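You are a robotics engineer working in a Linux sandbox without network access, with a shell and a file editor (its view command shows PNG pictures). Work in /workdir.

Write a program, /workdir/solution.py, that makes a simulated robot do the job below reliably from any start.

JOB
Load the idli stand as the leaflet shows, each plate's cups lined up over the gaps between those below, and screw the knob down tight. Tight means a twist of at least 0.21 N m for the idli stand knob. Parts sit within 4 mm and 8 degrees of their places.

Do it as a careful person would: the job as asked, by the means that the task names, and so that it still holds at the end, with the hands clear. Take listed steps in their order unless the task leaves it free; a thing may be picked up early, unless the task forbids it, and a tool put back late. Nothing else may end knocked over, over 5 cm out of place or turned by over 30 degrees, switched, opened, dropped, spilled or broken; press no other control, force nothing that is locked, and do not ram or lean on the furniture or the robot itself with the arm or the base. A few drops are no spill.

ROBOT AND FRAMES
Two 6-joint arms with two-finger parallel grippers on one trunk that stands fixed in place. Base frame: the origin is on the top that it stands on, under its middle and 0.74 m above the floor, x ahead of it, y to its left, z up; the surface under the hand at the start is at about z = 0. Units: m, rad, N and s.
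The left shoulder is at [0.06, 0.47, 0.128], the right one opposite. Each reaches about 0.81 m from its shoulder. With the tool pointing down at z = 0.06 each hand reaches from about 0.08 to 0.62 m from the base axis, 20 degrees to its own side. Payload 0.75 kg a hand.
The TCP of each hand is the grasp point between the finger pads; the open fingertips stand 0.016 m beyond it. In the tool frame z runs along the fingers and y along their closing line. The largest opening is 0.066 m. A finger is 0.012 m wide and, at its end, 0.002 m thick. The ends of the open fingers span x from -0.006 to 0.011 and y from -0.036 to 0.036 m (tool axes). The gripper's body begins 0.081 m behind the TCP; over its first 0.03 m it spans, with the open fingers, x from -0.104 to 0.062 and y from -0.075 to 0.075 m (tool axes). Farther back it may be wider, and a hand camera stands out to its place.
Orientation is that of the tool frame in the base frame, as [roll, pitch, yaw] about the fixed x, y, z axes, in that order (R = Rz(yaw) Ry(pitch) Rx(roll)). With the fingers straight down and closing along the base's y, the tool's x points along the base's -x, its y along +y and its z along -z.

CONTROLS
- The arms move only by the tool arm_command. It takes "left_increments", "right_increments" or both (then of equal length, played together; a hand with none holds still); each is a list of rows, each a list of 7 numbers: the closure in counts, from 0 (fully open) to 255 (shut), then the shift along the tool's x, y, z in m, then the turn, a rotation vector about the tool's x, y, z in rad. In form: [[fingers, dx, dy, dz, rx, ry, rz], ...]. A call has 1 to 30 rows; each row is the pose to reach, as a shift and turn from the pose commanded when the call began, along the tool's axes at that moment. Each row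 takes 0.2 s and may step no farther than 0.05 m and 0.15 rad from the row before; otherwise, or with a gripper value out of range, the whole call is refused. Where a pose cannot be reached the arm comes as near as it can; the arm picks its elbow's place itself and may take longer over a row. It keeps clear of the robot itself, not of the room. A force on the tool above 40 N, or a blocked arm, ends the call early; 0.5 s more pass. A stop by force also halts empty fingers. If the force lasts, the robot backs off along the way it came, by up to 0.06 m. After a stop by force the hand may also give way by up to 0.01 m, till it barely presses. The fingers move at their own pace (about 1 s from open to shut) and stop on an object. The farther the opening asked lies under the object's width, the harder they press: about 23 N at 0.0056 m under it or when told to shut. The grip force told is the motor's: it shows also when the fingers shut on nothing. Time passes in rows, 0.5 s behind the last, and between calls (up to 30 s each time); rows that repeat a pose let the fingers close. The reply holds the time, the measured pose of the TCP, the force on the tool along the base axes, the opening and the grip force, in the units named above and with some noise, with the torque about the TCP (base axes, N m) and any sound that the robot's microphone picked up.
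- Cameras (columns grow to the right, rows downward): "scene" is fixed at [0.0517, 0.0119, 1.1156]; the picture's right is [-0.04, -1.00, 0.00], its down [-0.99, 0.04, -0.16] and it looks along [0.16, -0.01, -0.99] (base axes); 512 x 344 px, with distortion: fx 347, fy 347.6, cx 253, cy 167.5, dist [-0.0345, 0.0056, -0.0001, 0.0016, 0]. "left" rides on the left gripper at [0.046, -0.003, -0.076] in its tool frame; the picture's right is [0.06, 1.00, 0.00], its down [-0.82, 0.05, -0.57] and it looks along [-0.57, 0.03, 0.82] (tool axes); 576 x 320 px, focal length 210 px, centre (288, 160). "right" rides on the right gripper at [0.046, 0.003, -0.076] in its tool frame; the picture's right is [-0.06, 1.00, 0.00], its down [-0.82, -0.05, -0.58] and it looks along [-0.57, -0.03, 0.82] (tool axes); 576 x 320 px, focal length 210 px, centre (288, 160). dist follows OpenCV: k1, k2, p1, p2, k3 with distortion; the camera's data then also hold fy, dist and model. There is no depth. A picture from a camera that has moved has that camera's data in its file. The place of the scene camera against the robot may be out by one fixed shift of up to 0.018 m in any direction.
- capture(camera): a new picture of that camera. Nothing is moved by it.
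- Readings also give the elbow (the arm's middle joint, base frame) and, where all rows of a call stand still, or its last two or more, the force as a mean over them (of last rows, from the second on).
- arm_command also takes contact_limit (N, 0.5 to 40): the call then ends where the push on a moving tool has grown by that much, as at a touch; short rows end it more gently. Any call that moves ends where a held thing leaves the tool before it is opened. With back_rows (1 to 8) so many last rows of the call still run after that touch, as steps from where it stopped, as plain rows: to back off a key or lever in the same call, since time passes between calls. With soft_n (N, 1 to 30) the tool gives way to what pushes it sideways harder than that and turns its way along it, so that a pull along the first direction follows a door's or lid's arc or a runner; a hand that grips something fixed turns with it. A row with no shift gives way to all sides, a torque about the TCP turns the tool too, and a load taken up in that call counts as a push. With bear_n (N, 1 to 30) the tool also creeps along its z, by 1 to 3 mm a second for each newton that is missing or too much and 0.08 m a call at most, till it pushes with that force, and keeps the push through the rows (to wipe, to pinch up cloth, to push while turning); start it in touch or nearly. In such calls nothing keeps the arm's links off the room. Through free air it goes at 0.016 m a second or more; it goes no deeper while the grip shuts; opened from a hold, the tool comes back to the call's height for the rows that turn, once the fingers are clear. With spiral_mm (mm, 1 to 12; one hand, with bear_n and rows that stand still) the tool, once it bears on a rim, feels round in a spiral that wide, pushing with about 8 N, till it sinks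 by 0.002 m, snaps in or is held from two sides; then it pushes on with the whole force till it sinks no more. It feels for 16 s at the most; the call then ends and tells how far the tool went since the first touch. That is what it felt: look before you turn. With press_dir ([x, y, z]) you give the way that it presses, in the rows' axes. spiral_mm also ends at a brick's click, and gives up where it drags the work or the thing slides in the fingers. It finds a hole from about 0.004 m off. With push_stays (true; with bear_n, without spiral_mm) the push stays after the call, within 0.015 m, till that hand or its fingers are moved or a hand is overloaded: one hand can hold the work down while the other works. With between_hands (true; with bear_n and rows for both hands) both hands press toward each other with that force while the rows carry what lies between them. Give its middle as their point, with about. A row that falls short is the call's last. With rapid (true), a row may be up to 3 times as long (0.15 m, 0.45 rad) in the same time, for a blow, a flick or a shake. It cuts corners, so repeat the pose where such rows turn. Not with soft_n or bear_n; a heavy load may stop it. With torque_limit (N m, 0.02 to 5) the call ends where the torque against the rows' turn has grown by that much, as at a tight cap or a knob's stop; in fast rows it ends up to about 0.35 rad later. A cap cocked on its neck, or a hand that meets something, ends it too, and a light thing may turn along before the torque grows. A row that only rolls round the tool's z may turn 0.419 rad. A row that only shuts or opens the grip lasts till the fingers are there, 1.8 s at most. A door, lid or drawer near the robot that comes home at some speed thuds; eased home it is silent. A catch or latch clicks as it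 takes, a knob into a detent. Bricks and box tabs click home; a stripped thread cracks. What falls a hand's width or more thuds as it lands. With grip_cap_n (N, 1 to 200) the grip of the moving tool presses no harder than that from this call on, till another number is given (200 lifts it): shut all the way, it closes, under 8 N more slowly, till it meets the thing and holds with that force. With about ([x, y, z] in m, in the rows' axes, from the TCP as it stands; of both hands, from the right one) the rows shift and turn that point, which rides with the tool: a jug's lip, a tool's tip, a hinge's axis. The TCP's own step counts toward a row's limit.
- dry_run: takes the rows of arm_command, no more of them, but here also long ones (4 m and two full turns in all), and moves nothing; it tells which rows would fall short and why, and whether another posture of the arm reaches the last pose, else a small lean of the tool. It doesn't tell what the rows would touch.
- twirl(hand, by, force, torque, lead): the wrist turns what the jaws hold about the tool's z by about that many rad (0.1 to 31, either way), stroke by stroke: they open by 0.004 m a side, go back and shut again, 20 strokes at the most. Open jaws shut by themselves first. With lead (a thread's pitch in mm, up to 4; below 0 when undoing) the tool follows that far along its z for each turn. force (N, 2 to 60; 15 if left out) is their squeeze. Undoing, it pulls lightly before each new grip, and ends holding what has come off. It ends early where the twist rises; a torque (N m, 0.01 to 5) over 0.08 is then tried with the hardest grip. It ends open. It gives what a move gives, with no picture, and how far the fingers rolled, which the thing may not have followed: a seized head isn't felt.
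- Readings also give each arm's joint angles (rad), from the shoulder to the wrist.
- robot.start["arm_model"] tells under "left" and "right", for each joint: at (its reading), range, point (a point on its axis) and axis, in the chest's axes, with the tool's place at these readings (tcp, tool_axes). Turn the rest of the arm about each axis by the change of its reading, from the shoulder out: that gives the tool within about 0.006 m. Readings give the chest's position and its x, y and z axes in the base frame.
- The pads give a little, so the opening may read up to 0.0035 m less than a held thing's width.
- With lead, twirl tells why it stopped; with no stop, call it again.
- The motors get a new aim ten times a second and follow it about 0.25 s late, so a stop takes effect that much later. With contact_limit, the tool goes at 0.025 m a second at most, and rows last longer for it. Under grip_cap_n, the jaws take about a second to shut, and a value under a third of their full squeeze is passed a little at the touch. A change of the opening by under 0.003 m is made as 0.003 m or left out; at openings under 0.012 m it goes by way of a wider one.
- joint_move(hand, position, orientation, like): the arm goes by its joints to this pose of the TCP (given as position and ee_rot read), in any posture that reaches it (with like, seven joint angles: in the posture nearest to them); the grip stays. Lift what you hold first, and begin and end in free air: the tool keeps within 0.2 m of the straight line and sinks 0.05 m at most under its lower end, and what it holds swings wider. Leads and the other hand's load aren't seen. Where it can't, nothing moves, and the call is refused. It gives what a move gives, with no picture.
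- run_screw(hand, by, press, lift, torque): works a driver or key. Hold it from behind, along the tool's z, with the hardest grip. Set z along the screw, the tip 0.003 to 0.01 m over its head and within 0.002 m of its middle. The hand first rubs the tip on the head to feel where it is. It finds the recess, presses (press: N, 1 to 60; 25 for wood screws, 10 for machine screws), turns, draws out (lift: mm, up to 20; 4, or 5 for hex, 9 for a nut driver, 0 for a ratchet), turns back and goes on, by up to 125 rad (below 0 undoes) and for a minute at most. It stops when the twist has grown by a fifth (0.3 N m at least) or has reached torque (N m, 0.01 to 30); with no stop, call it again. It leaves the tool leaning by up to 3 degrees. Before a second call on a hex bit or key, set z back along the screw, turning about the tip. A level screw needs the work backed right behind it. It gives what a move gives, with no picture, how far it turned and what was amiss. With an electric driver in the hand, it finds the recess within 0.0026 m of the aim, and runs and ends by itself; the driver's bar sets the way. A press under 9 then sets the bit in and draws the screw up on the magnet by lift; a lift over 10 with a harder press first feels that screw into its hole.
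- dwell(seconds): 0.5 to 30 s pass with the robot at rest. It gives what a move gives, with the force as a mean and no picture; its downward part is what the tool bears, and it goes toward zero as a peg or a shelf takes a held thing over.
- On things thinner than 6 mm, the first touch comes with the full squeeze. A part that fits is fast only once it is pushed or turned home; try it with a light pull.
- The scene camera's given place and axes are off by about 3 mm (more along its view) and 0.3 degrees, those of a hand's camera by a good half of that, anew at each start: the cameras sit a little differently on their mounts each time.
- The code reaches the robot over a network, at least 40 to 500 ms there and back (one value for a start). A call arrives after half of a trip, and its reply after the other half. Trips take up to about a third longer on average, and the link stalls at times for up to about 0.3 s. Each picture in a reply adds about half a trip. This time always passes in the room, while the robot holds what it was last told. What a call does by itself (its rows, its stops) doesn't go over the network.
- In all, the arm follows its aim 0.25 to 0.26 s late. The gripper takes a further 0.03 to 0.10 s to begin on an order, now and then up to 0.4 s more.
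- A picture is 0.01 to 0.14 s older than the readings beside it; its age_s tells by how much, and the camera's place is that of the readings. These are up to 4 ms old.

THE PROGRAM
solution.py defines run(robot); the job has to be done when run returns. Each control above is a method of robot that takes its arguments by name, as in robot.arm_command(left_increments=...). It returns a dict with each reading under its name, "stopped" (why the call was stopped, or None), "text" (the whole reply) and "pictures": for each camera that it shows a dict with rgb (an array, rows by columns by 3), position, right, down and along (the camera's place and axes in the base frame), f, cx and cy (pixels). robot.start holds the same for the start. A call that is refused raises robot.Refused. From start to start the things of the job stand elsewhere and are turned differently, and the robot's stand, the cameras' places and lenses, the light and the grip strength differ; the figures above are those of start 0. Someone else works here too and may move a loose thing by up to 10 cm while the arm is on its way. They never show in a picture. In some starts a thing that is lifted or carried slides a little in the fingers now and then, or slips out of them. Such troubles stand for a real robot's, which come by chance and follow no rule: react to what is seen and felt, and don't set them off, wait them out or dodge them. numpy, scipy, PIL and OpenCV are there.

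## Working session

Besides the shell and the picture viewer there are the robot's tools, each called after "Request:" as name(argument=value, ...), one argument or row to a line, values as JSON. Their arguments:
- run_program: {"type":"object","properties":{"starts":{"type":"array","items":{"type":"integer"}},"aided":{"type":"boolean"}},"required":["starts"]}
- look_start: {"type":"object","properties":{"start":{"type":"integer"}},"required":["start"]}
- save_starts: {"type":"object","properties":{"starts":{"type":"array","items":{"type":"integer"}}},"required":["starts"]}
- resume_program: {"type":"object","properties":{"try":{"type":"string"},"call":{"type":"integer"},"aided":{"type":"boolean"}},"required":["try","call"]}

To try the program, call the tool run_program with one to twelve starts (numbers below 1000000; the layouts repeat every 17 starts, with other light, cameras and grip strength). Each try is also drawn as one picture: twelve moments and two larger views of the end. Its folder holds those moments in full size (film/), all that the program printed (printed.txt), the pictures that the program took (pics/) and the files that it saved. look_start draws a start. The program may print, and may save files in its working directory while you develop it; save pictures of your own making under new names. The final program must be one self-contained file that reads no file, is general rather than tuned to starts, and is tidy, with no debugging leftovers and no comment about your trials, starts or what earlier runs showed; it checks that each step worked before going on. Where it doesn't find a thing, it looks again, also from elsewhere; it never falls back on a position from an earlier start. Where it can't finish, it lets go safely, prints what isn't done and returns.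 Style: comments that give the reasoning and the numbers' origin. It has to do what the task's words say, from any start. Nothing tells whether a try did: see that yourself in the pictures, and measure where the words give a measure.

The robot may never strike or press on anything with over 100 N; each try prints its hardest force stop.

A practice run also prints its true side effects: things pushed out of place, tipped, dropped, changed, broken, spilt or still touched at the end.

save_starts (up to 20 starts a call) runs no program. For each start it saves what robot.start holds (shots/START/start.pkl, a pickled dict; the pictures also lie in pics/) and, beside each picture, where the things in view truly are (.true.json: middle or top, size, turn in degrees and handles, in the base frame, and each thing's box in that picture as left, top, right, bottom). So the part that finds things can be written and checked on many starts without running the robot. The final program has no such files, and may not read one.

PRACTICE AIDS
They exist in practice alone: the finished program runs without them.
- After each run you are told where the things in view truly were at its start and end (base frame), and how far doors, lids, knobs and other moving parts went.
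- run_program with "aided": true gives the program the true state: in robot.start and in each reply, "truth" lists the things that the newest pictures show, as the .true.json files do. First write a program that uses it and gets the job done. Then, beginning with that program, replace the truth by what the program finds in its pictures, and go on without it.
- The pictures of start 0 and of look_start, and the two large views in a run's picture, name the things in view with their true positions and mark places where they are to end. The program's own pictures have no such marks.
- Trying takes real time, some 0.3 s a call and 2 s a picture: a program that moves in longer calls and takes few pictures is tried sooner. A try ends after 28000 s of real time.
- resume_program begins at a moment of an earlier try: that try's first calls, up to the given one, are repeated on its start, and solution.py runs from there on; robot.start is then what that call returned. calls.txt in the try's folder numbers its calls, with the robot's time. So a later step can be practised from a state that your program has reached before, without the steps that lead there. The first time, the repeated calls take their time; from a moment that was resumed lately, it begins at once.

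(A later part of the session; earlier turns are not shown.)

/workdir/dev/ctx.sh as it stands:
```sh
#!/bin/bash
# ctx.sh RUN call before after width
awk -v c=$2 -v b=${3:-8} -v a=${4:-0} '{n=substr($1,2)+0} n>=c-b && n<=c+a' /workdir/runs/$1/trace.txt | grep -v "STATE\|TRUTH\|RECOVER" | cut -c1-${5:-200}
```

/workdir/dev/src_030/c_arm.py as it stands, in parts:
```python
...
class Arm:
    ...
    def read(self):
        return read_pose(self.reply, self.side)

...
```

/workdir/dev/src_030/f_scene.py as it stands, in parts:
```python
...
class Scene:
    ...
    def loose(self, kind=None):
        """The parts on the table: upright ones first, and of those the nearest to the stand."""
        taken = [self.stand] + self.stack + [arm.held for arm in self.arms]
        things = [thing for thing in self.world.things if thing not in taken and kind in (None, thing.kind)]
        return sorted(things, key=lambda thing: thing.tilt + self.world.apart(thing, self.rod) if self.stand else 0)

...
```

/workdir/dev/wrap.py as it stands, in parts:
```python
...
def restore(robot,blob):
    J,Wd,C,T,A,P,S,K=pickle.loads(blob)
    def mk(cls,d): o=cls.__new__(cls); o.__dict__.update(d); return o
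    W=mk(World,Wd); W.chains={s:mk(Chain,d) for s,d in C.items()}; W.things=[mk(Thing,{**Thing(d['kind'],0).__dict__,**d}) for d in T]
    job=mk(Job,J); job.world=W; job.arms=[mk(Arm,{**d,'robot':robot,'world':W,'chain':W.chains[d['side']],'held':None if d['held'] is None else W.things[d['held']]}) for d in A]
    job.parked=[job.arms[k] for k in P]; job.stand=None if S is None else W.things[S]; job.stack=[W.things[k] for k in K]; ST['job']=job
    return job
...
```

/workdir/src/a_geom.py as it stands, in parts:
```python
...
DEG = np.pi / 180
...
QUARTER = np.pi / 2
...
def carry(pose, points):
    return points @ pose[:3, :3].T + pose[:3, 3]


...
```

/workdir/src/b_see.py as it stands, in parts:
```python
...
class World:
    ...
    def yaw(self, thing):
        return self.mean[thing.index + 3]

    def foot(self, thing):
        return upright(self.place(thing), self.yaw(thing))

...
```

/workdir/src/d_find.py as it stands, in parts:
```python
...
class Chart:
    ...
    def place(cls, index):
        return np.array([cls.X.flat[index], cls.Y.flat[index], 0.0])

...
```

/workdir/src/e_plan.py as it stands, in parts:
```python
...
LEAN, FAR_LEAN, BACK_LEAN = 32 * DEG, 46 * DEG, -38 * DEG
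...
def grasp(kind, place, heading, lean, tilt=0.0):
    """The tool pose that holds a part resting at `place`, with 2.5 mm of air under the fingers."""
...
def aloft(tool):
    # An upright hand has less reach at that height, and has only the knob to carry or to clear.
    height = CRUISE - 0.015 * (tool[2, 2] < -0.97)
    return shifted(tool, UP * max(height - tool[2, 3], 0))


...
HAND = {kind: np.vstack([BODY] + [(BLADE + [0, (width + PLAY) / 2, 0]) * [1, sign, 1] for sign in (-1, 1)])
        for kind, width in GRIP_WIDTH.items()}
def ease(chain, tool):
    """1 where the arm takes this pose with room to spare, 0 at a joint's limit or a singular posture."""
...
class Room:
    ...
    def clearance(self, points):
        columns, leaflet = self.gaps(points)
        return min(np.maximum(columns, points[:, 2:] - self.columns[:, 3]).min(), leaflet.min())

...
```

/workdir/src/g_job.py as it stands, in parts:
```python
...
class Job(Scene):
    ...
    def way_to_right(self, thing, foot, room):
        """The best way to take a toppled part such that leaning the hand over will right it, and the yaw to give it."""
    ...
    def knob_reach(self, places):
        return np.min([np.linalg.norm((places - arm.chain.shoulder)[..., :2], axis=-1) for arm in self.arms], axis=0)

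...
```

```bash
cd /workdir && dev/ctx.sh 031_start73 324 12 118 190 | grep -v "  step\| move"; grep "STATE\|TRUTH" runs/031_start73/trace.txt | sed -n '9,14p' | cut -c1-700
```

```text
[315 698]  fingers r 0.034 w 33.8 f 0.0
[317 702]  fingers r 0.066 w 66.0 f 0.0
[318 702]  look r dtool [-0.04  0.12  0.1 ] seen co88 kn90 pl69 st68(0.9) pl*39(2.3) missed 
[321 708]  look r dtool [ 0.02 -0.04 -0.04] seen co100 kn94 pl88 pl92 st82 missed pl*46
[321 708] STAND_UP spacer [308.6   59.76   0.04] tilt 90 cpu 29
[321 708] MOVE_ASIDE spacer [308.6   59.76   0.04] tilt 90 cpu 29
[321 708] MOVE_ASIDE done False <spacer [0.315, 0.065] z-0.004 y-59.0 t90> cpu 29
[321 708] STAND_UP done False <spacer [0.315, 0.065] z-0.004 y-59.0 t90> cpu 29
[321 708] TAKE 2 right spacer [ 107.49 -248.94   -0.03] heading -8 lean 32 merit 0.96
[324 718]  watch l dtool [0. 0. 0.] seen  missed pl*35
[324 718] MISHAP the stand is not where it was seen
[325 720]  fingers l 0.066 w 66.0 f 0.1
[326 722]  fingers r 0.066 w 66.0 f 0.1
[326 722] SURVEY 2
[329 732]  look l dtool [0. 0. 0.] seen  missed 
[331 736]  look l dtool [-0.   -0.02 -0.01] seen pl89 pl83 missed pl*19
[333 742]  look l dtool [0.01 0.   0.01] seen pl83 st89 missed pl*30
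[335 746]  look l dtool [-0.01  0.02 -0.  ] seen pl48 st100 missed pl*35
[337 750]  look l dtool [-0.  0. -0.] seen pl50 pl75 st83 missed pl*42
[339 756]  look l dtool [-0.    0.01  0.02] seen pl77 missed pl*23
[342 764]  look r dtool [0. 0. 0.] seen  missed 
[344 768]  look r dtool [ 0.01 -0.02  0.05] seen pl72 missed 
[346 772]  look r dtool [-0.01 -0.01 -0.01] seen pl90 missed pl*43
[348 776]  look r dtool [-0.01  0.   -0.01] seen pl97 st69 missed pl*36
[350 781]  look r dtool [-0.   -0.01  0.03] seen pl92 st72 missed pl*27
[352 786]  look r dtool [0. 0. 0.] seen  missed 
[355 801]  look l dtool [ 0.    0.06 -0.01] seen pl89 missed 
[357 806]  look l dtool [ 0.01 -0.   -0.02] seen pl78 missed pl*40
[359 812]  look l dtool [ 0.01 -0.03 -0.05] seen pl*52 missed 
[361 818]  look l dtool [-0.03  0.02 -0.06] seen pl85 sp90 st94 pl*64 missed 
[363 825]  look l dtool [ 0.01 -0.01  0.03] seen co100 kn95 pl80 st75 pl*53 missed 
[365 832]  look l dtool [-0.03  0.    0.06] seen co93 kn100 pl75 pl74 missed 
[367 836]  look l dtool [ 0.03 -0.02  0.12] seen co92 kn100 pl80 pl58 missed 
[370 850]  look r dtool [ 0.   -0.04 -0.04] seen pl71 missed 
[372 856]  look r dtool [-0.    0.   -0.01] seen pl71 missed pl*40
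[374 861]  look r dtool [ 0.04 -0.04  0.03] seen pl70 missed 
[376 867]  look r dtool [-0.01 -0.   -0.  ] seen co100 kn100 sp100 missed pl*29
[378 874]  look r dtool [-0.01  0.03  0.03] seen sp100 pl93 st70 missed pl*30
[380 882]  look r dtool [ 0.   -0.01 -0.01] seen sp100 pl79 missed 
[382 886]  look r dtool [-0.01 -0.03 -0.03] seen sp100 pl83 missed 
[382 886] SURVEY 2
[385 904]  look l dtool [0. 0. 0.] seen  missed 
[387 907]  look l dtool [ 0.01 -0.01 -0.01] seen pl90 pl83 missed pl*37
[389 912]  look l dtool [-0.03 -0.02  0.01] seen pl82 st89 pl*66 missed 
[391 917]  look l dtool [-0.02  0.01 -0.  ] seen pl43 st94 pl*50 missed 
[393 921]  look l dtool [-0.   -0.   -0.03] seen pl69 st100 pl*64 missed pl45
[395 926]  look l dtool [-0.   -0.01  0.01] seen pl77 pl*57 missed 
[398 935]  look r dtool [0. 0. 0.] seen  missed 
[400 939]  look r dtool [-0.   -0.02  0.05] seen pl73 missed 
[402 944]  look r dtool [-0.01 -0.   -0.  ] seen pl91 missed pl*24
[404 947]  look r dtool [-0.01 -0.   -0.  ] seen pl95 st69 missed pl*33
[406 952]  look r dtool [ 0.   -0.    0.01] seen pl91 st72 missed pl*30
[408 957]  look r dtool [0. 0. 0.] seen  missed 
[411 972]  look l dtool [ 0.01  0.06 -0.01] seen pl92 missed 
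[413 977]  look l dtool [ 0.    0.   -0.01] seen pl74 missed pl*38
[415 983]  look l dtool [-0.01 -0.02 -0.03] seen pl*49 missed 
[417 988]  look l dtool [-0.04  0.02 -0.05] seen pl84 sp70 st100 pl*71 missed 
[419 996]  look l dtool [ 0.   -0.01  0.05] seen co100 kn89 pl80 st80 pl*50 missed 
[421 1003]  look l dtool [-0.01  0.01  0.04] seen co79 kn100 pl78 pl73 missed 
[423 1007]  look l dtool [ 0.04 -0.03  0.12] seen co85 kn100 pl81 pl52 missed 
[426 1021]  look r dtool [ 0.01 -0.03 -0.04] seen pl72 missed 
[428 1026]  look r dtool [-0.    0.    0.01] seen pl80 missed pl*45
[430 1032]  look r dtool [ 0.04 -0.04  0.04] seen pl73 missed 
[432 1037]  look r dtool [-0. -0. -0.] seen co100 kn100 sp100 missed pl*32
[434 1045]  look r dtool [ 0.01 -0.02  0.  ] seen sp100 pl95 st70 missed pl*29
[436 1052]  look r dtool [ 0.02 -0.02  0.01] seen sp100 pl84 missed 
[438 1056]  look r dtool [-0.03 -0.   -0.01] seen sp80 pl80 missed 
[438 1056] SURVEY 2
[441 1075]  look l dtool [0. 0. 0.] seen  missed 
[209 514] STATE stand [245.7  35.5   0.1] 0.0 | plate [354.8 272.5  -0. ] 82.4 | plate [185.  309.2   0. ] 85.5 | plate [ 338.9 -152.1   -0. ] 76.7 | plate [ 234.3 -319.5   -0. ] 87.7 | knob [ 91. 210.   0.] 75.3 | collar [118.6 156.8  -0. ] 0.0 | spacer [316.9 137.2  -0. ] 0.0 | spacer [ 107.9 -249.    -0. ] 0.0 | spacer [305.9  59.5   0. ] 40.7 T90
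[209 514] TRUTH stand [0.248, 0.034] 0.0 y87.0 t0 | spacer [0.309, 0.059] -0.003 y39.0 t108 | plate [0.358, 0.27] 0.0 y82.0 t0 | spacer [0.223, 0.04] 0.008 y52.0 t0 | plate [0.34, -0.154] 0.0 y76.0 t0 | spacer [0.32, 0.135] 0.0 y47.0 t0 | plate [0.189, 0.308] 0.0 y85.0 t0 | spacer [0.109, -0.25] 0.0 y25.0 t0 | plate [0.234, -0.321] 0.0 y87.0 t0 | collar [0.122, 0.156] 0.0 y62.0 t0 | knob [0.095, 0.209] 0.0 y1.0 t0
[264 603] STATE stand [245.4  34.7   0.1] 0.0 | plate [354.3 272.7  -0. ] 82.3 | plate [184.6 309.3   0. ] 85.5 | plate [ 338.4 -152.2   -0. ] 76.7 | plate [ 233.8 -319.5   -0. ] 87.7 | knob [ 90.7 210.    0. ] 75.3 | collar [118.2 156.9  -0. ] 0.0 | spacer* [245.2  34.6  11.7] 74.9 | spacer [ 107.5 -249.    -0. ] 0.0 | spacer [308.6  59.7   0. ] 43.2 T90
[264 603] TRUTH stand [0.248, 0.034] 0.0 y87.0 t0 | spacer [0.309, 0.059] -0.004 y40.0 t109 | plate [0.358, 0.27] 0.0 y82.0 t0 | spacer [0.223, 0.04] 0.008 y52.0 t0 | plate [0.34, -0.154] 0.0 y76.0 t0 | spacer [0.248, 0.033] 0.012 y39.0 t0 | plate [0.189, 0.308] 0.0 y85.0 t0 | spacer [0.109, -0.25] 0.0 y25.0 t0 | plate [0.234, -0.321] 0.0 y87.0 t0 | collar [0.122, 0.156] 0.0 y62.0 t0 | knob [0.095, 0.209] 0.0 y1.0 t0
[321 708] STATE stand [245.   34.    0.2] 0.0 | plate [354.3 272.7  -0. ] 82.4 | plate [184.5 309.2  -0. ] 85.5 | plate* [244.6  34.   18.9] 0.2 | plate [ 233.8 -319.5   -0. ] 87.7 | knob [ 90.8 210.    0. ] 75.3 | collar [118.3 156.8  -0. ] 0.0 | spacer* [244.8  33.9  11.8] 74.9 | spacer [ 107.5 -248.9   -0. ] 0.0 | spacer [308.6  59.8   0. ] 43.2 T90
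[321 708] TRUTH stand [0.248, 0.033] 0.0 y87.0 t0 | spacer [0.315, 0.065] -0.004 y31.0 t90 | plate [0.358, 0.27] 0.0 y82.0 t0 | spacer [0.223, 0.039] 0.008 y53.0 t3 | plate [0.247, 0.033] 0.004 y3.0 t8 | spacer [0.248, 0.032] 0.012 y39.0 t0 | plate [0.189, 0.308] 0.0 y85.0 t0 | spacer [0.109, -0.25] 0.0 y25.0 t0 | plate [0.234, -0.321] 0.0 y87.0 t0 | collar [0.122, 0.156] 0.0 y62.0 t0 | knob [0.095, 0.209] 0.0 y1.0 t0
```

```bash
cd /workdir && cat > dev/t5.py <<'E'
exec(open('/workdir/dev/off.py').read())
f=sorted(glob.glob('/workdir/runs/031_start75/state_0775_stand_up*'))[0]
job=restore(None,open(f,'rb').read()); W=job.world
th=job.loose('knob')[0]; print(job.rod,W.place(th),W.yaw(th)/DEG,th.tilt,job.knob_reach(job.rod),len(job.barred))
room=job.room(9,[th]); print(job.way_to_right(th,W.foot(th),room))
for lean in (0,LEAN,48*DEG,-42*DEG):
  for arm in job.arms:
    for h in W.yaw(th)+np.arange(4)*QUARTER:
        tool=grasp('knob',W.place(th),h,lean,th.tilt)
        print(round(lean/DEG),arm.side,round(h/DEG),'ease %.2f %.2f clear %.1f'%(ease(arm.chain,tool),ease(arm.chain,aloft(tool)),1e3*room.clearance(carry(tool,HAND['knob']))),end=' | ')
    print()
E
python dev/t5.py
```

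```text
[ 0.314 -0.033  0.   ] [ 0.224 -0.172  0.   ] 57.423080413443934 1.5707963267948966 0.5050585808664155 0
(Way(merit=np.float64(-0.3429011623511834), arm=<__main__.Arm object at 0x7ff478d4d940>, heading=np.float64(4.143814473441856), lean=0.8377580409572781), np.float64(1.0022218198520634))
0 left 57 ease -0.36 -0.33 clear -3.1 | 0 left 147 ease -0.36 -0.33 clear 7.4 | 0 left 237 ease -0.36 -0.33 clear 21.9 | 0 left 327 ease -0.36 -0.33 clear 7.4 | 
0 right 57 ease 1.00 1.00 clear -3.1 | 0 right 147 ease 1.00 1.00 clear 7.4 | 0 right 237 ease -0.44 -0.44 clear 21.9 | 0 right 327 ease 1.00 1.00 clear 7.4 | 
32 left 57 ease -0.65 -1.32 clear 50.1 | 32 left 147 ease -0.65 -1.47 clear 9.0 | 32 left 237 ease 0.26 -0.33 clear -25.5 | 32 left 327 ease 0.42 -0.33 clear 9.4 | 
32 right 57 ease -0.49 1.00 clear 50.1 | 32 right 147 ease 1.00 1.00 clear 9.0 | 32 right 237 ease -0.50 -0.46 clear -25.5 | 32 right 327 ease 1.00 1.00 clear 9.4 | 
48 left 57 ease -0.91 -2.11 clear 59.6 | 48 left 147 ease -1.04 -2.34 clear 17.3 | 48 left 237 ease 0.85 -0.33 clear -38.7 | 48 left 327 ease 0.98 -0.11 clear 18.3 | 
48 right 57 ease -1.21 1.00 clear 59.6 | 48 right 147 ease 1.00 1.00 clear 17.3 | 48 right 237 ease -0.50 -1.95 clear -38.7 | 48 right 327 ease 1.00 1.00 clear 18.3 | 
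-42 left 57 ease 0.71 -0.33 clear -78.0 | -42 left 147 ease 0.84 -0.33 clear 18.4 | -42 left 237 ease -0.82 -1.84 clear 73.5 | -42 left 327 ease -0.82 -2.04 clear 17.4 | 
-42 right 57 ease 1.00 -1.35 clear -78.0 | -42 right 147 ease 1.00 1.00 clear 18.4 | -42 right 237 ease -0.94 -0.16 clear 73.5 | -42 right 327 ease 1.00 1.00 clear 17.4 | 
```

```bash
cd /workdir && wc -l src/* && cat src/a_geom.py src/b_see.py
```

```text
  204 src/a_geom.py
  360 src/b_see.py
  207 src/c_arm.py
  103 src/d_find.py
  127 src/e_plan.py
  169 src/f_scene.py
  557 src/g_job.py
 1727 total
import copy
from collections import Counter, namedtuple
from itertools import product

import cv2
import numpy as np

MM = 1e-3
DEG = np.pi / 180
UP = np.array([0.0, 0.0, 1.0])
QUARTER = np.pi / 2
ALL_ROUND = np.arange(24) * 15 * DEG

# ---------------------------------------------------------------- the parts
# Sizes measured in close-up pictures. A part's frame lies on its axis, at the
# level where it would touch the table.
HEIGHT = {"spacer": 17 * MM, "collar": 9 * MM, "plate": 27 * MM, "knob": 26 * MM, "stand": 162 * MM}
RADIUS = {"spacer": 9.5 * MM, "collar": 14.2 * MM, "plate": 83 * MM, "knob": 16.4 * MM, "stand": 60.3 * MM}
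HUB_RADIUS = 10 * MM
SHEET = 14 * MM           # top of a plate's sheet, and of the batter
CUP_RING, CUP_RADIUS = 46.6 * MM, 28.5 * MM
BORE, CHAMFER = 4.3 * MM, 1.0 * MM
FOOT = 3.6 * MM           # thickness of the stand's disc
ROD_RADIUS, THREAD_RADIUS, THREAD_LENGTH = 3.7 * MM, 4.0 * MM, 14 * MM
COUNTERBORE = 5.5 * MM    # the knob slips this far over the rod before its thread begins
# The parts that can topple when they fall: their profiles (radius, height), the height of their thickest part's middle,
# and the tilts at which they come to rest. The knob has a head, a neck and a brass end; at 58 degrees it leans on that.
PROFILE = {"spacer": np.array([[9.5, 0], [9.5, 17]]) * MM,
           "knob": np.array([[9.5, 0], [10, 2.7], [10, 9], [15.9, 11], [15.9, 22.8], [13, 26]]) * MM}
MIDDLE = {"spacer": 8.5 * MM, "knob": 17 * MM}
TILTS = {"spacer": (QUARTER,), "knob": (58 * DEG, QUARTER, 138 * DEG, np.pi)}


# ----------------------------------------------------------------- geometry
def turn(vector):
    return cv2.Rodrigues(np.asarray(vector, float))[0]


def turn_vector(matrix):
    sine = 0.5 * np.array([matrix[2, 1] - matrix[1, 2], matrix[0, 2] - matrix[2, 0], matrix[1, 0] - matrix[0, 1]])
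    size = np.linalg.norm(sine)
    return sine * np.arctan2(size, (np.trace(matrix) - 1) / 2) / max(size, 1e-12)


def frame(position=(0, 0, 0), axes=None):
    pose = np.eye(4)
    pose[:3, 3] = position
    if axes is not None:
        pose[:3, :3] = axes
    return pose


def twist(six):
    """Pose from a shift and a rotation vector."""
    return frame(six[:3], turn(six[3:]))


def spin(axis, angle):
    return frame(axes=turn(np.eye(3)[axis] * angle))


def inverse(pose):
    return frame(-pose[:3, :3].T @ pose[:3, 3], pose[:3, :3].T)


def squared_up(pose):
    """The nearest pose with exactly square axes; rounding errors would otherwise grow from step to step."""
    left, _, right = np.linalg.svd(pose[:3, :3])
    return frame(pose[:3, 3], left @ right)


def alike(pose, other):
    return np.linalg.norm((pose - other)[:3, 3]) < 15 * MM and np.linalg.norm(turn_vector(pose.T[:3, :3] @ other[:3, :3])) < 0.2


def carry(pose, points):
    return points @ pose[:3, :3].T + pose[:3, 3]


def shifted(pose, shift):
    return frame(shift) @ pose


def adjoint(pose):
    """Takes a small twist given in `pose`'s frame into the frame that `pose` is given in."""
    out = np.zeros((6, 6))
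    out[:3, :3] = out[3:, 3:] = pose[:3, :3]
    out[:3, 3:] = np.cross(pose[:3, 3], pose[:3, :3].T).T
    return out


def wrap(angle, period=2 * np.pi):
    return (angle + period / 2) % period - period / 2


def unit(angle):
    angle = np.asarray(angle, float)
    return np.stack([np.cos(angle), np.sin(angle), 0 * angle], -1)


def attitude(heading, lean):
    """Tool axes with the fingers leaning from straight down toward `heading`, the camera behind them."""
    return (spin(2, heading) @ spin(1, np.pi - lean))[:3, :3]


def upright(place, yaw):
    return frame(place, turn(UP * yaw))


def resting(kind, tilt):
    """The pose of a part with its top tilted toward x, as it rests on the table with its middle over the origin."""
    if not tilt:
        return frame()
    height = max(radius * np.sin(tilt) + (MIDDLE[kind] - z) * np.cos(tilt) for radius, z in PROFILE[kind])
    return frame(UP * height) @ spin(1, tilt) @ frame(-UP * MIDDLE[kind])


def heading_of(tool):
    return np.arctan2(-tool[0, 1], tool[1, 1])


def yaw_of(pose):
    return np.arctan2(pose[1, 0], pose[0, 0])


def read_pose(reply, side):
    roll, pitch, yaw = reply[side + "_ee_rot"]
    return frame(reply[side + "_position"]) @ spin(2, yaw) @ spin(1, pitch) @ spin(0, roll)


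def camera_pose(picture):
    axes = np.column_stack([picture["right"], picture["down"], picture["along"]])
    return squared_up(frame(picture["position"], axes))


# --------------------------------------------------------------- arm model
class Chain:
    """Kinematics of one arm: as its motors read it, and as it truly is for given error terms."""

    AXES = (2, 1, 1, 2, 1, 2)
    # Spreads of the error terms. The joints' zero offsets make up the stated
    # 2 to 6 degrees; the mount's spread is the stated one.
    SPREAD = np.concatenate([
        [0.012, 0.012, 0.015, 0.03, 0.03, 0.03],          # joint zeros
        [0.003] * 3 + [0.008] * 3,                        # foot of the arm
        ([0.0004] * 3 + [0.0015] * 3) * 5,                # links
        [0.0015] * 3 + [0.004] * 3,                       # camera mount
        [0.02] * 4,                                       # sag under its own weight, rad per m of lever
        [0.01] * 4,                                       # more sag under a plate
    ])

    def __init__(self, start, side):
        model = start["arm_model"][side]
        points = np.array(model["point"]) + start["chest position"]
        tcp = np.array(model["tcp"]) + start["chest position"]
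        self.shoulder = points[1]
        self.upper = np.linalg.norm(points[3] - points[1])
        self.fore = np.linalg.norm(points[5] - points[3])
        self.hand = np.linalg.norm(tcp - points[5])
        self.mount = inverse(read_pose(start, side)) @ camera_pose(start["pictures"][side])

    def to_wrist(self, pose):
        return pose[:3, 3] - self.hand * pose[:3, 2] - self.shoulder

    def drawn_in(self, pose, span):
        """The pose, shifted level toward the shoulder if its wrist is farther from that than `span`."""
        x, y, z = self.to_wrist(pose)
        return shifted(pose, np.array([x, y, 0]) * min(np.sqrt(span ** 2 - z ** 2) / np.hypot(x, y) - 1, 0))

    def joints(self, pose):
        """Bearing, upper arm's slope, elbow's bend (0 is straight), forearm roll, wrist bend, hand roll."""
        to_wrist = self.to_wrist(pose)
        span = np.linalg.norm(to_wrist)
        cosine = (span ** 2 - self.upper ** 2 - self.fore ** 2) / (2 * self.upper * self.fore)
        elbow = np.arccos(np.clip(cosine, -1, 1))
        bearing = np.arctan2(to_wrist[1], to_wrist[0])
        slope = np.arccos(to_wrist[2] / span) - np.arctan2(self.fore * np.sin(elbow),
                                                           self.upper + self.fore * np.cos(elbow))
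        wrist = (turn(UP * bearing) @ turn([0, slope + elbow, 0])).T @ pose[:3, :3]
        return np.array([bearing, slope, elbow, np.arctan2(wrist[1, 2], wrist[0, 2]),
                         np.arccos(np.clip(wrist[2, 2], -1, 1)), np.arctan2(wrist[2, 1], -wrist[2, 0])])

    def links(self, angles, faults=np.zeros((6, 6))):
        """The frame ahead of each joint, then the tool's."""
        pose, out = frame(self.shoulder), []
        for axis, angle, fault, length in zip(self.AXES, angles, faults, (0, self.upper, self.fore, 0, 0, self.hand)):
            out.append(pose @ twist(fault))
            pose = out[-1] @ spin(axis, angle) @ frame(UP * length)
        return out + [pose]

    def true(self, read, errors, load):
        """True tool and camera poses for a read pose, and the camera's twist (base frame) per error term."""
        angles = self.joints(read)
        weight_at = read[:3, 3] - 0.1 * read[:3, 2]
        levers = np.zeros((6, 8))
        for j, link in enumerate(self.links(angles)[1:5], 1):
            for k, point in ((j - 1, weight_at), (j + 3, read[:3, 3])):
                levers[j, k] = -np.cross(link[:3, self.AXES[j]], point - link[:3, 3])[2]
        levers[:, 4:] *= load
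        links = self.links(angles + errors[:6] + levers @ errors[48:], errors[6:42].reshape(6, 6))
        camera = links[6] @ self.mount @ twist(errors[42:48])
        moves = [adjoint(link) for link in links[:6]]
        by_joint = np.column_stack([move[:, 3 + axis] for move, axis in zip(moves, self.AXES)])
        return links[6], camera, np.hstack([by_joint, *moves, adjoint(camera), by_joint @ levers])


# ----------------------------------------------------------------- pictures
# Corners of one finger in the tool frame: x, distance outward from its pad, z.
FINGER = np.array([[-4.5, 0, 16.5], [8, 0, 16.5], [-4.5, 3, 16.5], [8, 3, 16.5], [29, 0, -50], [27, 16, -45],
                   [-18, 0, -66], [-18, 25, -66], [36, 0, -66], [36, 25, -60]]) * MM


class View:
    """One picture of a hand camera, with the pose that the motors read for it."""

    def __init__(self, picture, side, chain, width, load):
        self.side, self.load = side, load
        self.read = camera_pose(picture) @ inverse(chain.mount)
        self.focal = picture["f"]
        self.centre = np.array([picture["cx"], picture["cy"]]) - 0.5
        # The square root evens out the grain between dark and bright areas.
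        self.colour = cv2.GaussianBlur(np.sqrt(picture["rgb"].astype(np.float32) / 255), (0, 0), 0.6)
        self.gray = self.colour.mean(axis=2)
        self.red = 2 * (self.colour[..., 0] - self.colour[..., 1])
        self.free = np.zeros(self.gray.shape, np.uint8)
        self.free[3:-3, 3:-3] = 1
        for sign in (-1, 1):
            corners = (FINGER + [0, width / 2, 0]) * [1, sign, 1]
            pixels = self.project(carry(inverse(chain.mount), corners)).astype(np.int32)
            cv2.fillConvexPoly(self.free, cv2.convexHull(pixels), 0)
        self.free = cv2.erode(self.free, np.ones((7, 7), np.uint8))
        self.blinds = []     # discs that hide what is behind them: (pose in the camera's frame, radius)

    def project(self, points):
        pixels = points[..., :2] / np.maximum(points[..., 2:], 5 * MM) * self.focal + self.centre
        return np.clip(pixels, -1e4, 1e4)

    def sees(self, points):
        pixels = self.project(points)
        seen = (points[..., 2] > 0.02) & (sample(self.free, pixels, cv2.INTER_NEAREST) > 0)
        for disc, radius in self.blinds:
            middle, normal = disc[:3, 3], disc[:3, 2]
            share = (middle @ normal) / (points @ normal + 1e-9)
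            inside = np.linalg.norm(points * share[..., None] - middle, axis=-1) < radius
            seen &= ~(inside & (share > 0) & (share < 1) & (abs((points - middle) @ normal) > 6 * MM))
        return seen


def sample(image, pixels, how=cv2.INTER_LINEAR):
    grid = pixels.astype(np.float32).reshape(-1, pixels.shape[-2], 2)
    return cv2.remap(image, grid, None, how).reshape(pixels.shape[:-1] + image.shape[2:])


def outline(thing, eye, focal):
    """Points on the edges that a part shows to an eye: rows of place, direction, outward direction, polarity.

    Polarity 1 means brighter inside, -1 darker inside, 0 either way.
    """
    kind, covered, mounted, rows = thing.kind, thing.covered, thing.mounted, []

    def circle(radius, z, polarity, half=0, at=(0, 0, 0)):
        to_eye = eye - at - UP * z
        count = int(np.clip(2 * np.pi * radius * focal / np.linalg.norm(to_eye) / 3.5, 10, 56))
        out = unit(np.arctan2(to_eye[1], to_eye[0]) + (np.arange(count) + 0.5) * 2 * np.pi / count)
        out = out[half * (out @ to_eye - radius) >= 0]      # half: 1 the near side, -1 the far side
        rows.append(np.column_stack([out * radius + at + UP * z, np.cross(UP, out), out, np.full(len(out), polarity)]))

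    def flanks(radius, low, high, polarity):
        away = np.hypot(eye[0], eye[1])
        if away < 2 * radius or high <= low:
            return
        count = int(np.clip((high - low) * away * focal / np.sum((eye - UP * high) ** 2) / 3.5, 2, 24))
        for sign in (-1, 1):
            out = unit(np.arctan2(eye[1], eye[0]) + sign * np.arccos(radius / away))
            rows.append(np.array([[*(out * radius + UP * z), *UP, *out, polarity]
                                  for z in np.linspace(low, high, count)]))

    def bore(top):
        circle(BORE + CHAMFER, top, -1, 1)
        if not mounted:
            circle(BORE, top - CHAMFER, -1, -1)

    radius, top = RADIUS[kind], HEIGHT[kind]
    close = np.linalg.norm(eye - UP * top) < 0.2     # from farther off the small edges blur into each other
    if thing.tilt or thing.doubtful and kind == "knob":
        # Its silhouette: what of its profile's circles and flanks does not have the part itself behind it.
        profile = PROFILE[kind][kind == "knob":]     # brass shows only against the red
        for (radius, z), (next_radius, next_z) in zip(profile, np.roll(profile, -1, axis=0)):
            circle(radius, z, 1)
            if radius == next_radius:
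                flanks(radius, z + 2 * MM, next_z - 2 * MM, 1)
        if kind == "knob" and eye[2] > top:
            circle(*profile[-1], 0, 1)
        elif kind == "knob" and eye[2] < 0:
            circle(*profile[0], -1, 1)
            circle(*PROFILE[kind][0], -1, -1)
        edges = np.vstack(rows)
        rays = edges[:, :3] + np.linspace(-0.03, 0.03, 61)[:, None, None] * (eye - edges[:, :3]) / np.linalg.norm(eye)
        solid = np.interp(rays[..., 2], *PROFILE[kind].T[::-1], 0, 0) - 0.3 * MM
        backed = np.any(np.hypot(rays[..., 0], rays[..., 1]) < solid, axis=0)
        return edges[close & (backed == (edges[:, 9] < 1))]
    if kind == "plate":
        for cup in unit(np.arange(4) * QUARTER):
            circle(CUP_RADIUS, SHEET, 1, at=cup * CUP_RING)
        circle(radius, SHEET, 1, -1)
        if close and not covered:
            bore(top)
            circle(HUB_RADIUS, top, 0, -1)
            flanks(HUB_RADIUS, SHEET + 2 * MM, top - 2 * MM, 0)
    elif kind == "stand":
        if covered < 40 * MM:
            circle(radius, FOOT, 1)
        flanks(THREAD_RADIUS, max(covered, top - THREAD_LENGTH) + MM, top - 2 * MM, 0)
        flanks(ROD_RADIUS, max(covered + 6 * MM, top - 0.07), top - THREAD_LENGTH - 3 * MM, 0)
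    elif kind == "knob":
        # Eight lobes; this is their mean radius, and that of the flat top.
        circle(14.8 * MM, top - 1.5 * MM, 1, -1)
        circle(15.3 * MM, 9.5 * MM, 1, 1)
        flanks(15.8 * MM, 11 * MM, top - 4 * MM, 1)
    elif not covered:
        # Steel is brighter than the table, but may be darker than a plate behind it.
        if close or not mounted:
            circle(radius, top, not mounted, -1)
            circle(radius - 0.2 * MM, top, not mounted, 1)
        if close:
            bore(top)
            flanks(radius, 2 * MM, top - 2 * MM, 0)
            circle(radius, 0, 0, 1)
    return np.vstack(rows) if rows else np.zeros((0, 10))


class Contour:
    """A part's outline laid over a picture, for a pose given in the camera's frame."""

    def __init__(self, view, thing, pose):
        self.view, self.kind, self.pose = view, thing.kind, pose
        self.image = view.red if thing.kind == "knob" else view.gray
        rows = outline(thing, inverse(pose)[:3, 3], view.focal)
        self.total = len(rows)
        self.rows = rows[view.sees(carry(pose, rows[:, :3]))] if len(rows) else rows
        self.support = 0.0     # the share of these points that have found an edge
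        self.needed = 0.4 if thing.kind == "stand" else 0.5
        # The knob's lobes stand a millimetre out of the circle that is taken for it. In pixels:
        self.rough = (thing.kind == "knob") * round(2 * MM * view.focal / np.linalg.norm(pose[:3, 3])) / 2
        if thing.kind == "plate" and np.linalg.norm(pose[:3, 3]) < 0.17:
            self.needed = 0.3     # from so near, the glare of the cups' walls reverses many edges

    def lay(self, motion):
        """Pixels, outward normals, and the pixels moved along those per unit of twist."""
        pose = self.pose @ twist(motion)
        points = carry(pose, self.rows[:, :3])
        pixels = self.view.project(points)
        along, out = (self.view.project(points + 1e-5 * self.rows[:, k:k + 3] @ pose[:3, :3].T) - pixels for k in (3, 6))
        normals = along[:, ::-1] * [1, -1] / (np.linalg.norm(along, axis=1, keepdims=True) + 1e-12)
        normals *= np.sign(np.sum(normals * out, axis=1, keepdims=True))
        slope = np.column_stack([normals, -np.sum(normals * points[:, :2], axis=1) / points[:, 2]])
        slope = slope * self.view.focal / points[:, 2:] @ pose[:3, :3]
        return pixels, normals, np.hstack([slope, np.cross(self.rows[:, :3], slope)])

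    def steps(self, pixels, normals, half):
        """Brightness step across each edge point, signed so that the expected one is positive."""
        step = sample(self.image, pixels - half * normals) - sample(self.image, pixels + half * normals)
        return np.where(self.rows[:, 9] == 0, abs(step), step * self.rows[:, 9])

    def search(self, prior):
        """The yaw and the shift in the picture at which most of the outline meets an edge, given the twist's covariance."""
        slopes, yaws = self.lay(np.zeros(6))[2], [0.0]
        if self.kind == "plate":
            # Steps of 0.04 rad move a cup by under 2 mm.
            yaws = 0.04 * np.array(sorted(range(-5, 6), key=abs)[:1 + 2 * int(2.5 * np.sqrt(prior[5, 5]) / 0.04)])
        reach = np.clip(2.5 * np.sqrt(np.einsum("ni,ij,nj->n", slopes, prior, slopes).max()), 2, 28)
        ticks = np.arange(-np.ceil(reach), np.ceil(reach) + 1)
        shifts = np.stack(np.meshgrid(ticks, ticks), -1).reshape(-1, 1, 2)
        found = []
        for yaw in yaws:
            pixels, normals, _ = self.lay(np.eye(6)[5] * yaw)
            # Capped, so that one glaring edge cannot outvote many faint ones.
            scores = np.tanh(self.steps(pixels + shifts, normals, 1.2) / 0.1).mean(axis=1)
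            scores -= 0.1 * np.sum(shifts[:, 0] ** 2, axis=1) / reach ** 2
            found.append((yaw, shifts[scores.argmax(), 0], scores.max()))
        return max(found, key=lambda option: option[2])[:2]

    def edges(self, pixels, normals, reach):
        """Distance along each normal to the best edge within `reach` pixels, and whether there is one."""
        ticks = np.arange(-reach - 0.5, reach + 0.6, 0.5)
        steps = self.steps(pixels + ticks[:, None, None] * normals, normals, 0.8)
        peaks = (steps[1:-1] >= steps[:-2]) & (steps[1:-1] > steps[2:]) & (steps[1:-1] > 0.018)
        rank = peaks * np.sqrt(abs(steps[1:-1])) * np.exp(-(ticks[1:-1, None] / reach) ** 2)
        best, index = rank.argmax(axis=0) + 1, np.arange(len(pixels))
        before, peak, after = (steps[best + k, index] for k in (-1, 0, 1))
        fine = np.clip(0.25 * (before - after) / np.minimum(before - 2 * peak + after, -1e-6), -0.25, 0.25)
        return ticks[best] + fine, rank.max(axis=0) > 0


def align(contours, prior):
    """Twists that bring the contours onto the picture's edges, given their joint covariance.

    Returns the twists and their covariance, and leaves with each contour the
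    share of its points that found an edge.
    """
    count = len(contours)
    motion, stiffness = np.zeros((count, 6)), np.linalg.inv(prior)
    motion[:, 5], shifts = zip(*(contour.search(prior[6 * k:6 * k + 6, 6 * k:6 * k + 6])
                                 for k, contour in enumerate(contours)))
    for reach, tolerance in ((3, 2.0), (3, 1.2), (2, 0.8), (2, 0.7), (1.5, 0.7)):
        targets = []
        for k, contour in enumerate(contours):
            pixels, normals, _ = contour.lay(motion[k])
            distance, found = contour.edges(pixels + shifts[k], normals, reach + contour.rough)
            targets.append((pixels + shifts[k] + normals * distance[:, None], found))
            contour.support = np.mean(found & (abs(distance) < 1.0 + contour.rough))
        for step in range(3):
            information, pull = stiffness.copy(), -stiffness @ motion.ravel()
            for k, (contour, (target, found)) in enumerate(zip(contours, targets)):
                pixels, normals, slopes = contour.lay(motion[k])
                miss = np.sum((target - pixels) * normals, axis=1)
                # One pixel per point: three times the scatter, as the errors along an edge go together.
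                scale = tolerance + contour.rough + (0 if step else np.linalg.norm(shifts[k]))
                weight = found / (1 + (miss / scale) ** 2)
                if contour.kind == "knob":
                    weight = weight / 4
                information[6 * k:6 * k + 6, 6 * k:6 * k + 6] += slopes.T @ (slopes * weight[:, None])
                pull[6 * k:6 * k + 6] += slopes.T @ (weight * miss)
            motion += np.linalg.solve(information, pull).reshape(count, 6)
        shifts = np.zeros((count, 2))
    return motion.ravel(), np.linalg.inv(information)


def refit(view, thing, pose, tool):
    """A held part's pose in the camera's frame, found from its last one, and the share of its outline that fits.

    `tool` is given in that frame too.
    """
    view.blinds = []
    tilts = thing.kind != "knob"     # a knob's outline is much the same at any small tilt
    usual = np.repeat([1.2 * MM, 0.02 if tilts else 0.001], 3)

    def fit(start, spreads):
        for spread in spreads:
            contour = Contour(view, thing, start)
            if len(contour.rows) < 8:
                return 0.0, start
            start = start @ twist(align([contour], np.diag(usual * spread) ** 2)[0])
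        return contour.support, start

    near = fit(pose, (1.0, 0.5))
    # It may have slid along the pads, or swung between them. A wide search can be misled, so it has to win clearly.
    pads = tool @ frame(UP * 8 * MM)
    starts = [pads @ spin(1, swing * DEG) @ inverse(pads) @ pose for swing in ((0, -7, 7, -15, 15) if tilts else (0,))]
    far = max((fit(start, (3.0, 1.0, 0.5)) for start in starts), key=lambda option: option[0])
    return far if far[0] > near[0] + 0.15 else near


# ---------------------------------------------------------------- the world
class Thing:
    def __init__(self, kind, index):
        self.kind, self.index = kind, index     # index: where its x, y, z and yaw stand in the state
        self.covered = 0.0                      # other parts hide its rod or its hub up to this height
        self.mounted = False                    # whether the rod passes through its bore
        self.tilt = 0.0                         # if it has toppled: toward its yaw
        self.doubtful = False                   # whether it takes a close look to tell that
        self.misses = 0                         # pictures in a row that should have shown it and didn't


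class World:
    """Kalman filter over both arms' error terms and the places of the things.

    The read pose of a hand is degrees off, but in a way that a few constant
    terms describe. Every picture of things of known size on the flat table
    refines those terms along with the places.
    """

    def __init__(self, chains):
        self.chains, size = chains, len(Chain.SPREAD)
        self.terms = {side: slice(k * size, (k + 1) * size) for k, side in enumerate(chains)}
        self.mean = np.zeros(size * len(chains))
        self.cov = np.diag(np.tile(Chain.SPREAD, len(chains)) ** 2)
        self.things = []

    def add(self, kind, place, spread, on=None):
        self.things.append(Thing(kind, len(self.mean)))
        self.mean, self.cov = np.pad(self.mean, (0, 4)), np.pad(self.cov, (0, 4))
        self.put(self.things[-1], place, spread, on)
        return self.things[-1]

    def put(self, thing, place, spread, on=None):
        """Sets a thing's x, y, z and yaw anew; with `on`, its x and y go with those of that thing."""
        own = slice(thing.index, thing.index + 4)
        keep = np.eye(len(self.mean))
        keep[own] = 0
        if on:
            keep[thing.index:thing.index + 2, on.index:on.index + 2] = np.eye(2)
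        self.mean[own] = place
        self.cov = keep @ self.cov @ keep.T
        self.cov[own, own] += np.diag(np.square(spread))

    def loosen(self, things, spread):
        """Allows for the things having moved, together, by about this x, y, z and yaw."""
        for axis, amount in enumerate(spread):
            where = [thing.index + axis for thing in things]
            self.cov[np.ix_(where, where)] += amount ** 2

    def place(self, thing):
        return self.mean[thing.index:thing.index + 3].copy()

    def yaw(self, thing):
        return self.mean[thing.index + 3]

    def foot(self, thing):
        return upright(self.place(thing), self.yaw(thing))

    def pose(self, thing):
        return self.foot(thing) @ resting(thing.kind, thing.tilt)

    def turn_to(self, thing, yaw):
        self.mean[thing.index + 3] = yaw

    def all(self, kind):
        return [thing for thing in self.things if thing.kind == kind]

    def apart(self, thing, place):
        return np.linalg.norm((self.place(thing) - place)[:2])

    def true(self, side, read, load):
        return self.chains[side].true(read, self.mean[self.terms[side]], load)

    def camera(self, view):
        return self.true(view.side, view.read, view.load)[1]

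    def observe(self, view, things):
        """Takes in a picture. Returns the things that it confirms, and those that it should show but doesn't."""
        _, camera, by_term = self.true(view.side, view.read, view.load)
        missed, entries = [], []
        for thing in things:
            pose = inverse(camera) @ self.pose(thing)
            contour = Contour(view, thing, pose)
            height = (camera[2, 3] - self.place(thing)[2] - SHEET) / np.linalg.norm(pose[:3, 3])
            # Far or grazing views add bias rather than knowledge.
            fair = thing.kind == "stand" or height > 0.2 and len(contour.rows) >= 0.3 * contour.total
            if fair and len(contour.rows) >= 8 and np.linalg.norm(pose[:3, 3]) < 0.6:
                entries.append((thing, contour))
        while entries:
            gain = np.zeros((6 * len(entries), len(self.mean)))
            by_camera = np.vstack([-adjoint(inverse(contour.pose)) for _, contour in entries])
            gain[:, self.terms[view.side]] = by_camera @ adjoint(inverse(camera)) @ by_term
            for k, (thing, _) in enumerate(entries):
                by_place = adjoint(inverse(self.pose(thing)) @ frame(self.place(thing)))
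                gain[6 * k:6 * k + 6, thing.index:thing.index + 4] = by_place[:, [0, 1, 2, 5]]
            # What the terms leave unexplained in a camera's pose, and the bias of one outline's fit.
            stray = np.diag(np.repeat([0.25 * MM, 0.0012], 3) ** 2)
            bias = np.diag(np.tile(np.repeat([0.2 * MM, 0.002], 3), len(entries)) ** 2)
            prior = gain @ self.cov @ gain.T + by_camera @ stray @ by_camera.T + bias
            motion, posterior = align([contour for _, contour in entries], prior)
            worst = min(entries, key=lambda entry: entry[1].support - entry[1].needed)
            if worst[1].support < worst[1].needed:
                entries.remove(worst)
                missed.append(worst[0])
                continue
            blend = np.linalg.solve(prior, gain @ self.cov).T
            self.mean = self.mean + blend @ motion
            self.cov = self.cov - blend @ (prior - posterior) @ blend.T
            self.cov = (self.cov + self.cov.T) / 2
            break
        return [thing for thing, _ in entries], missed
```

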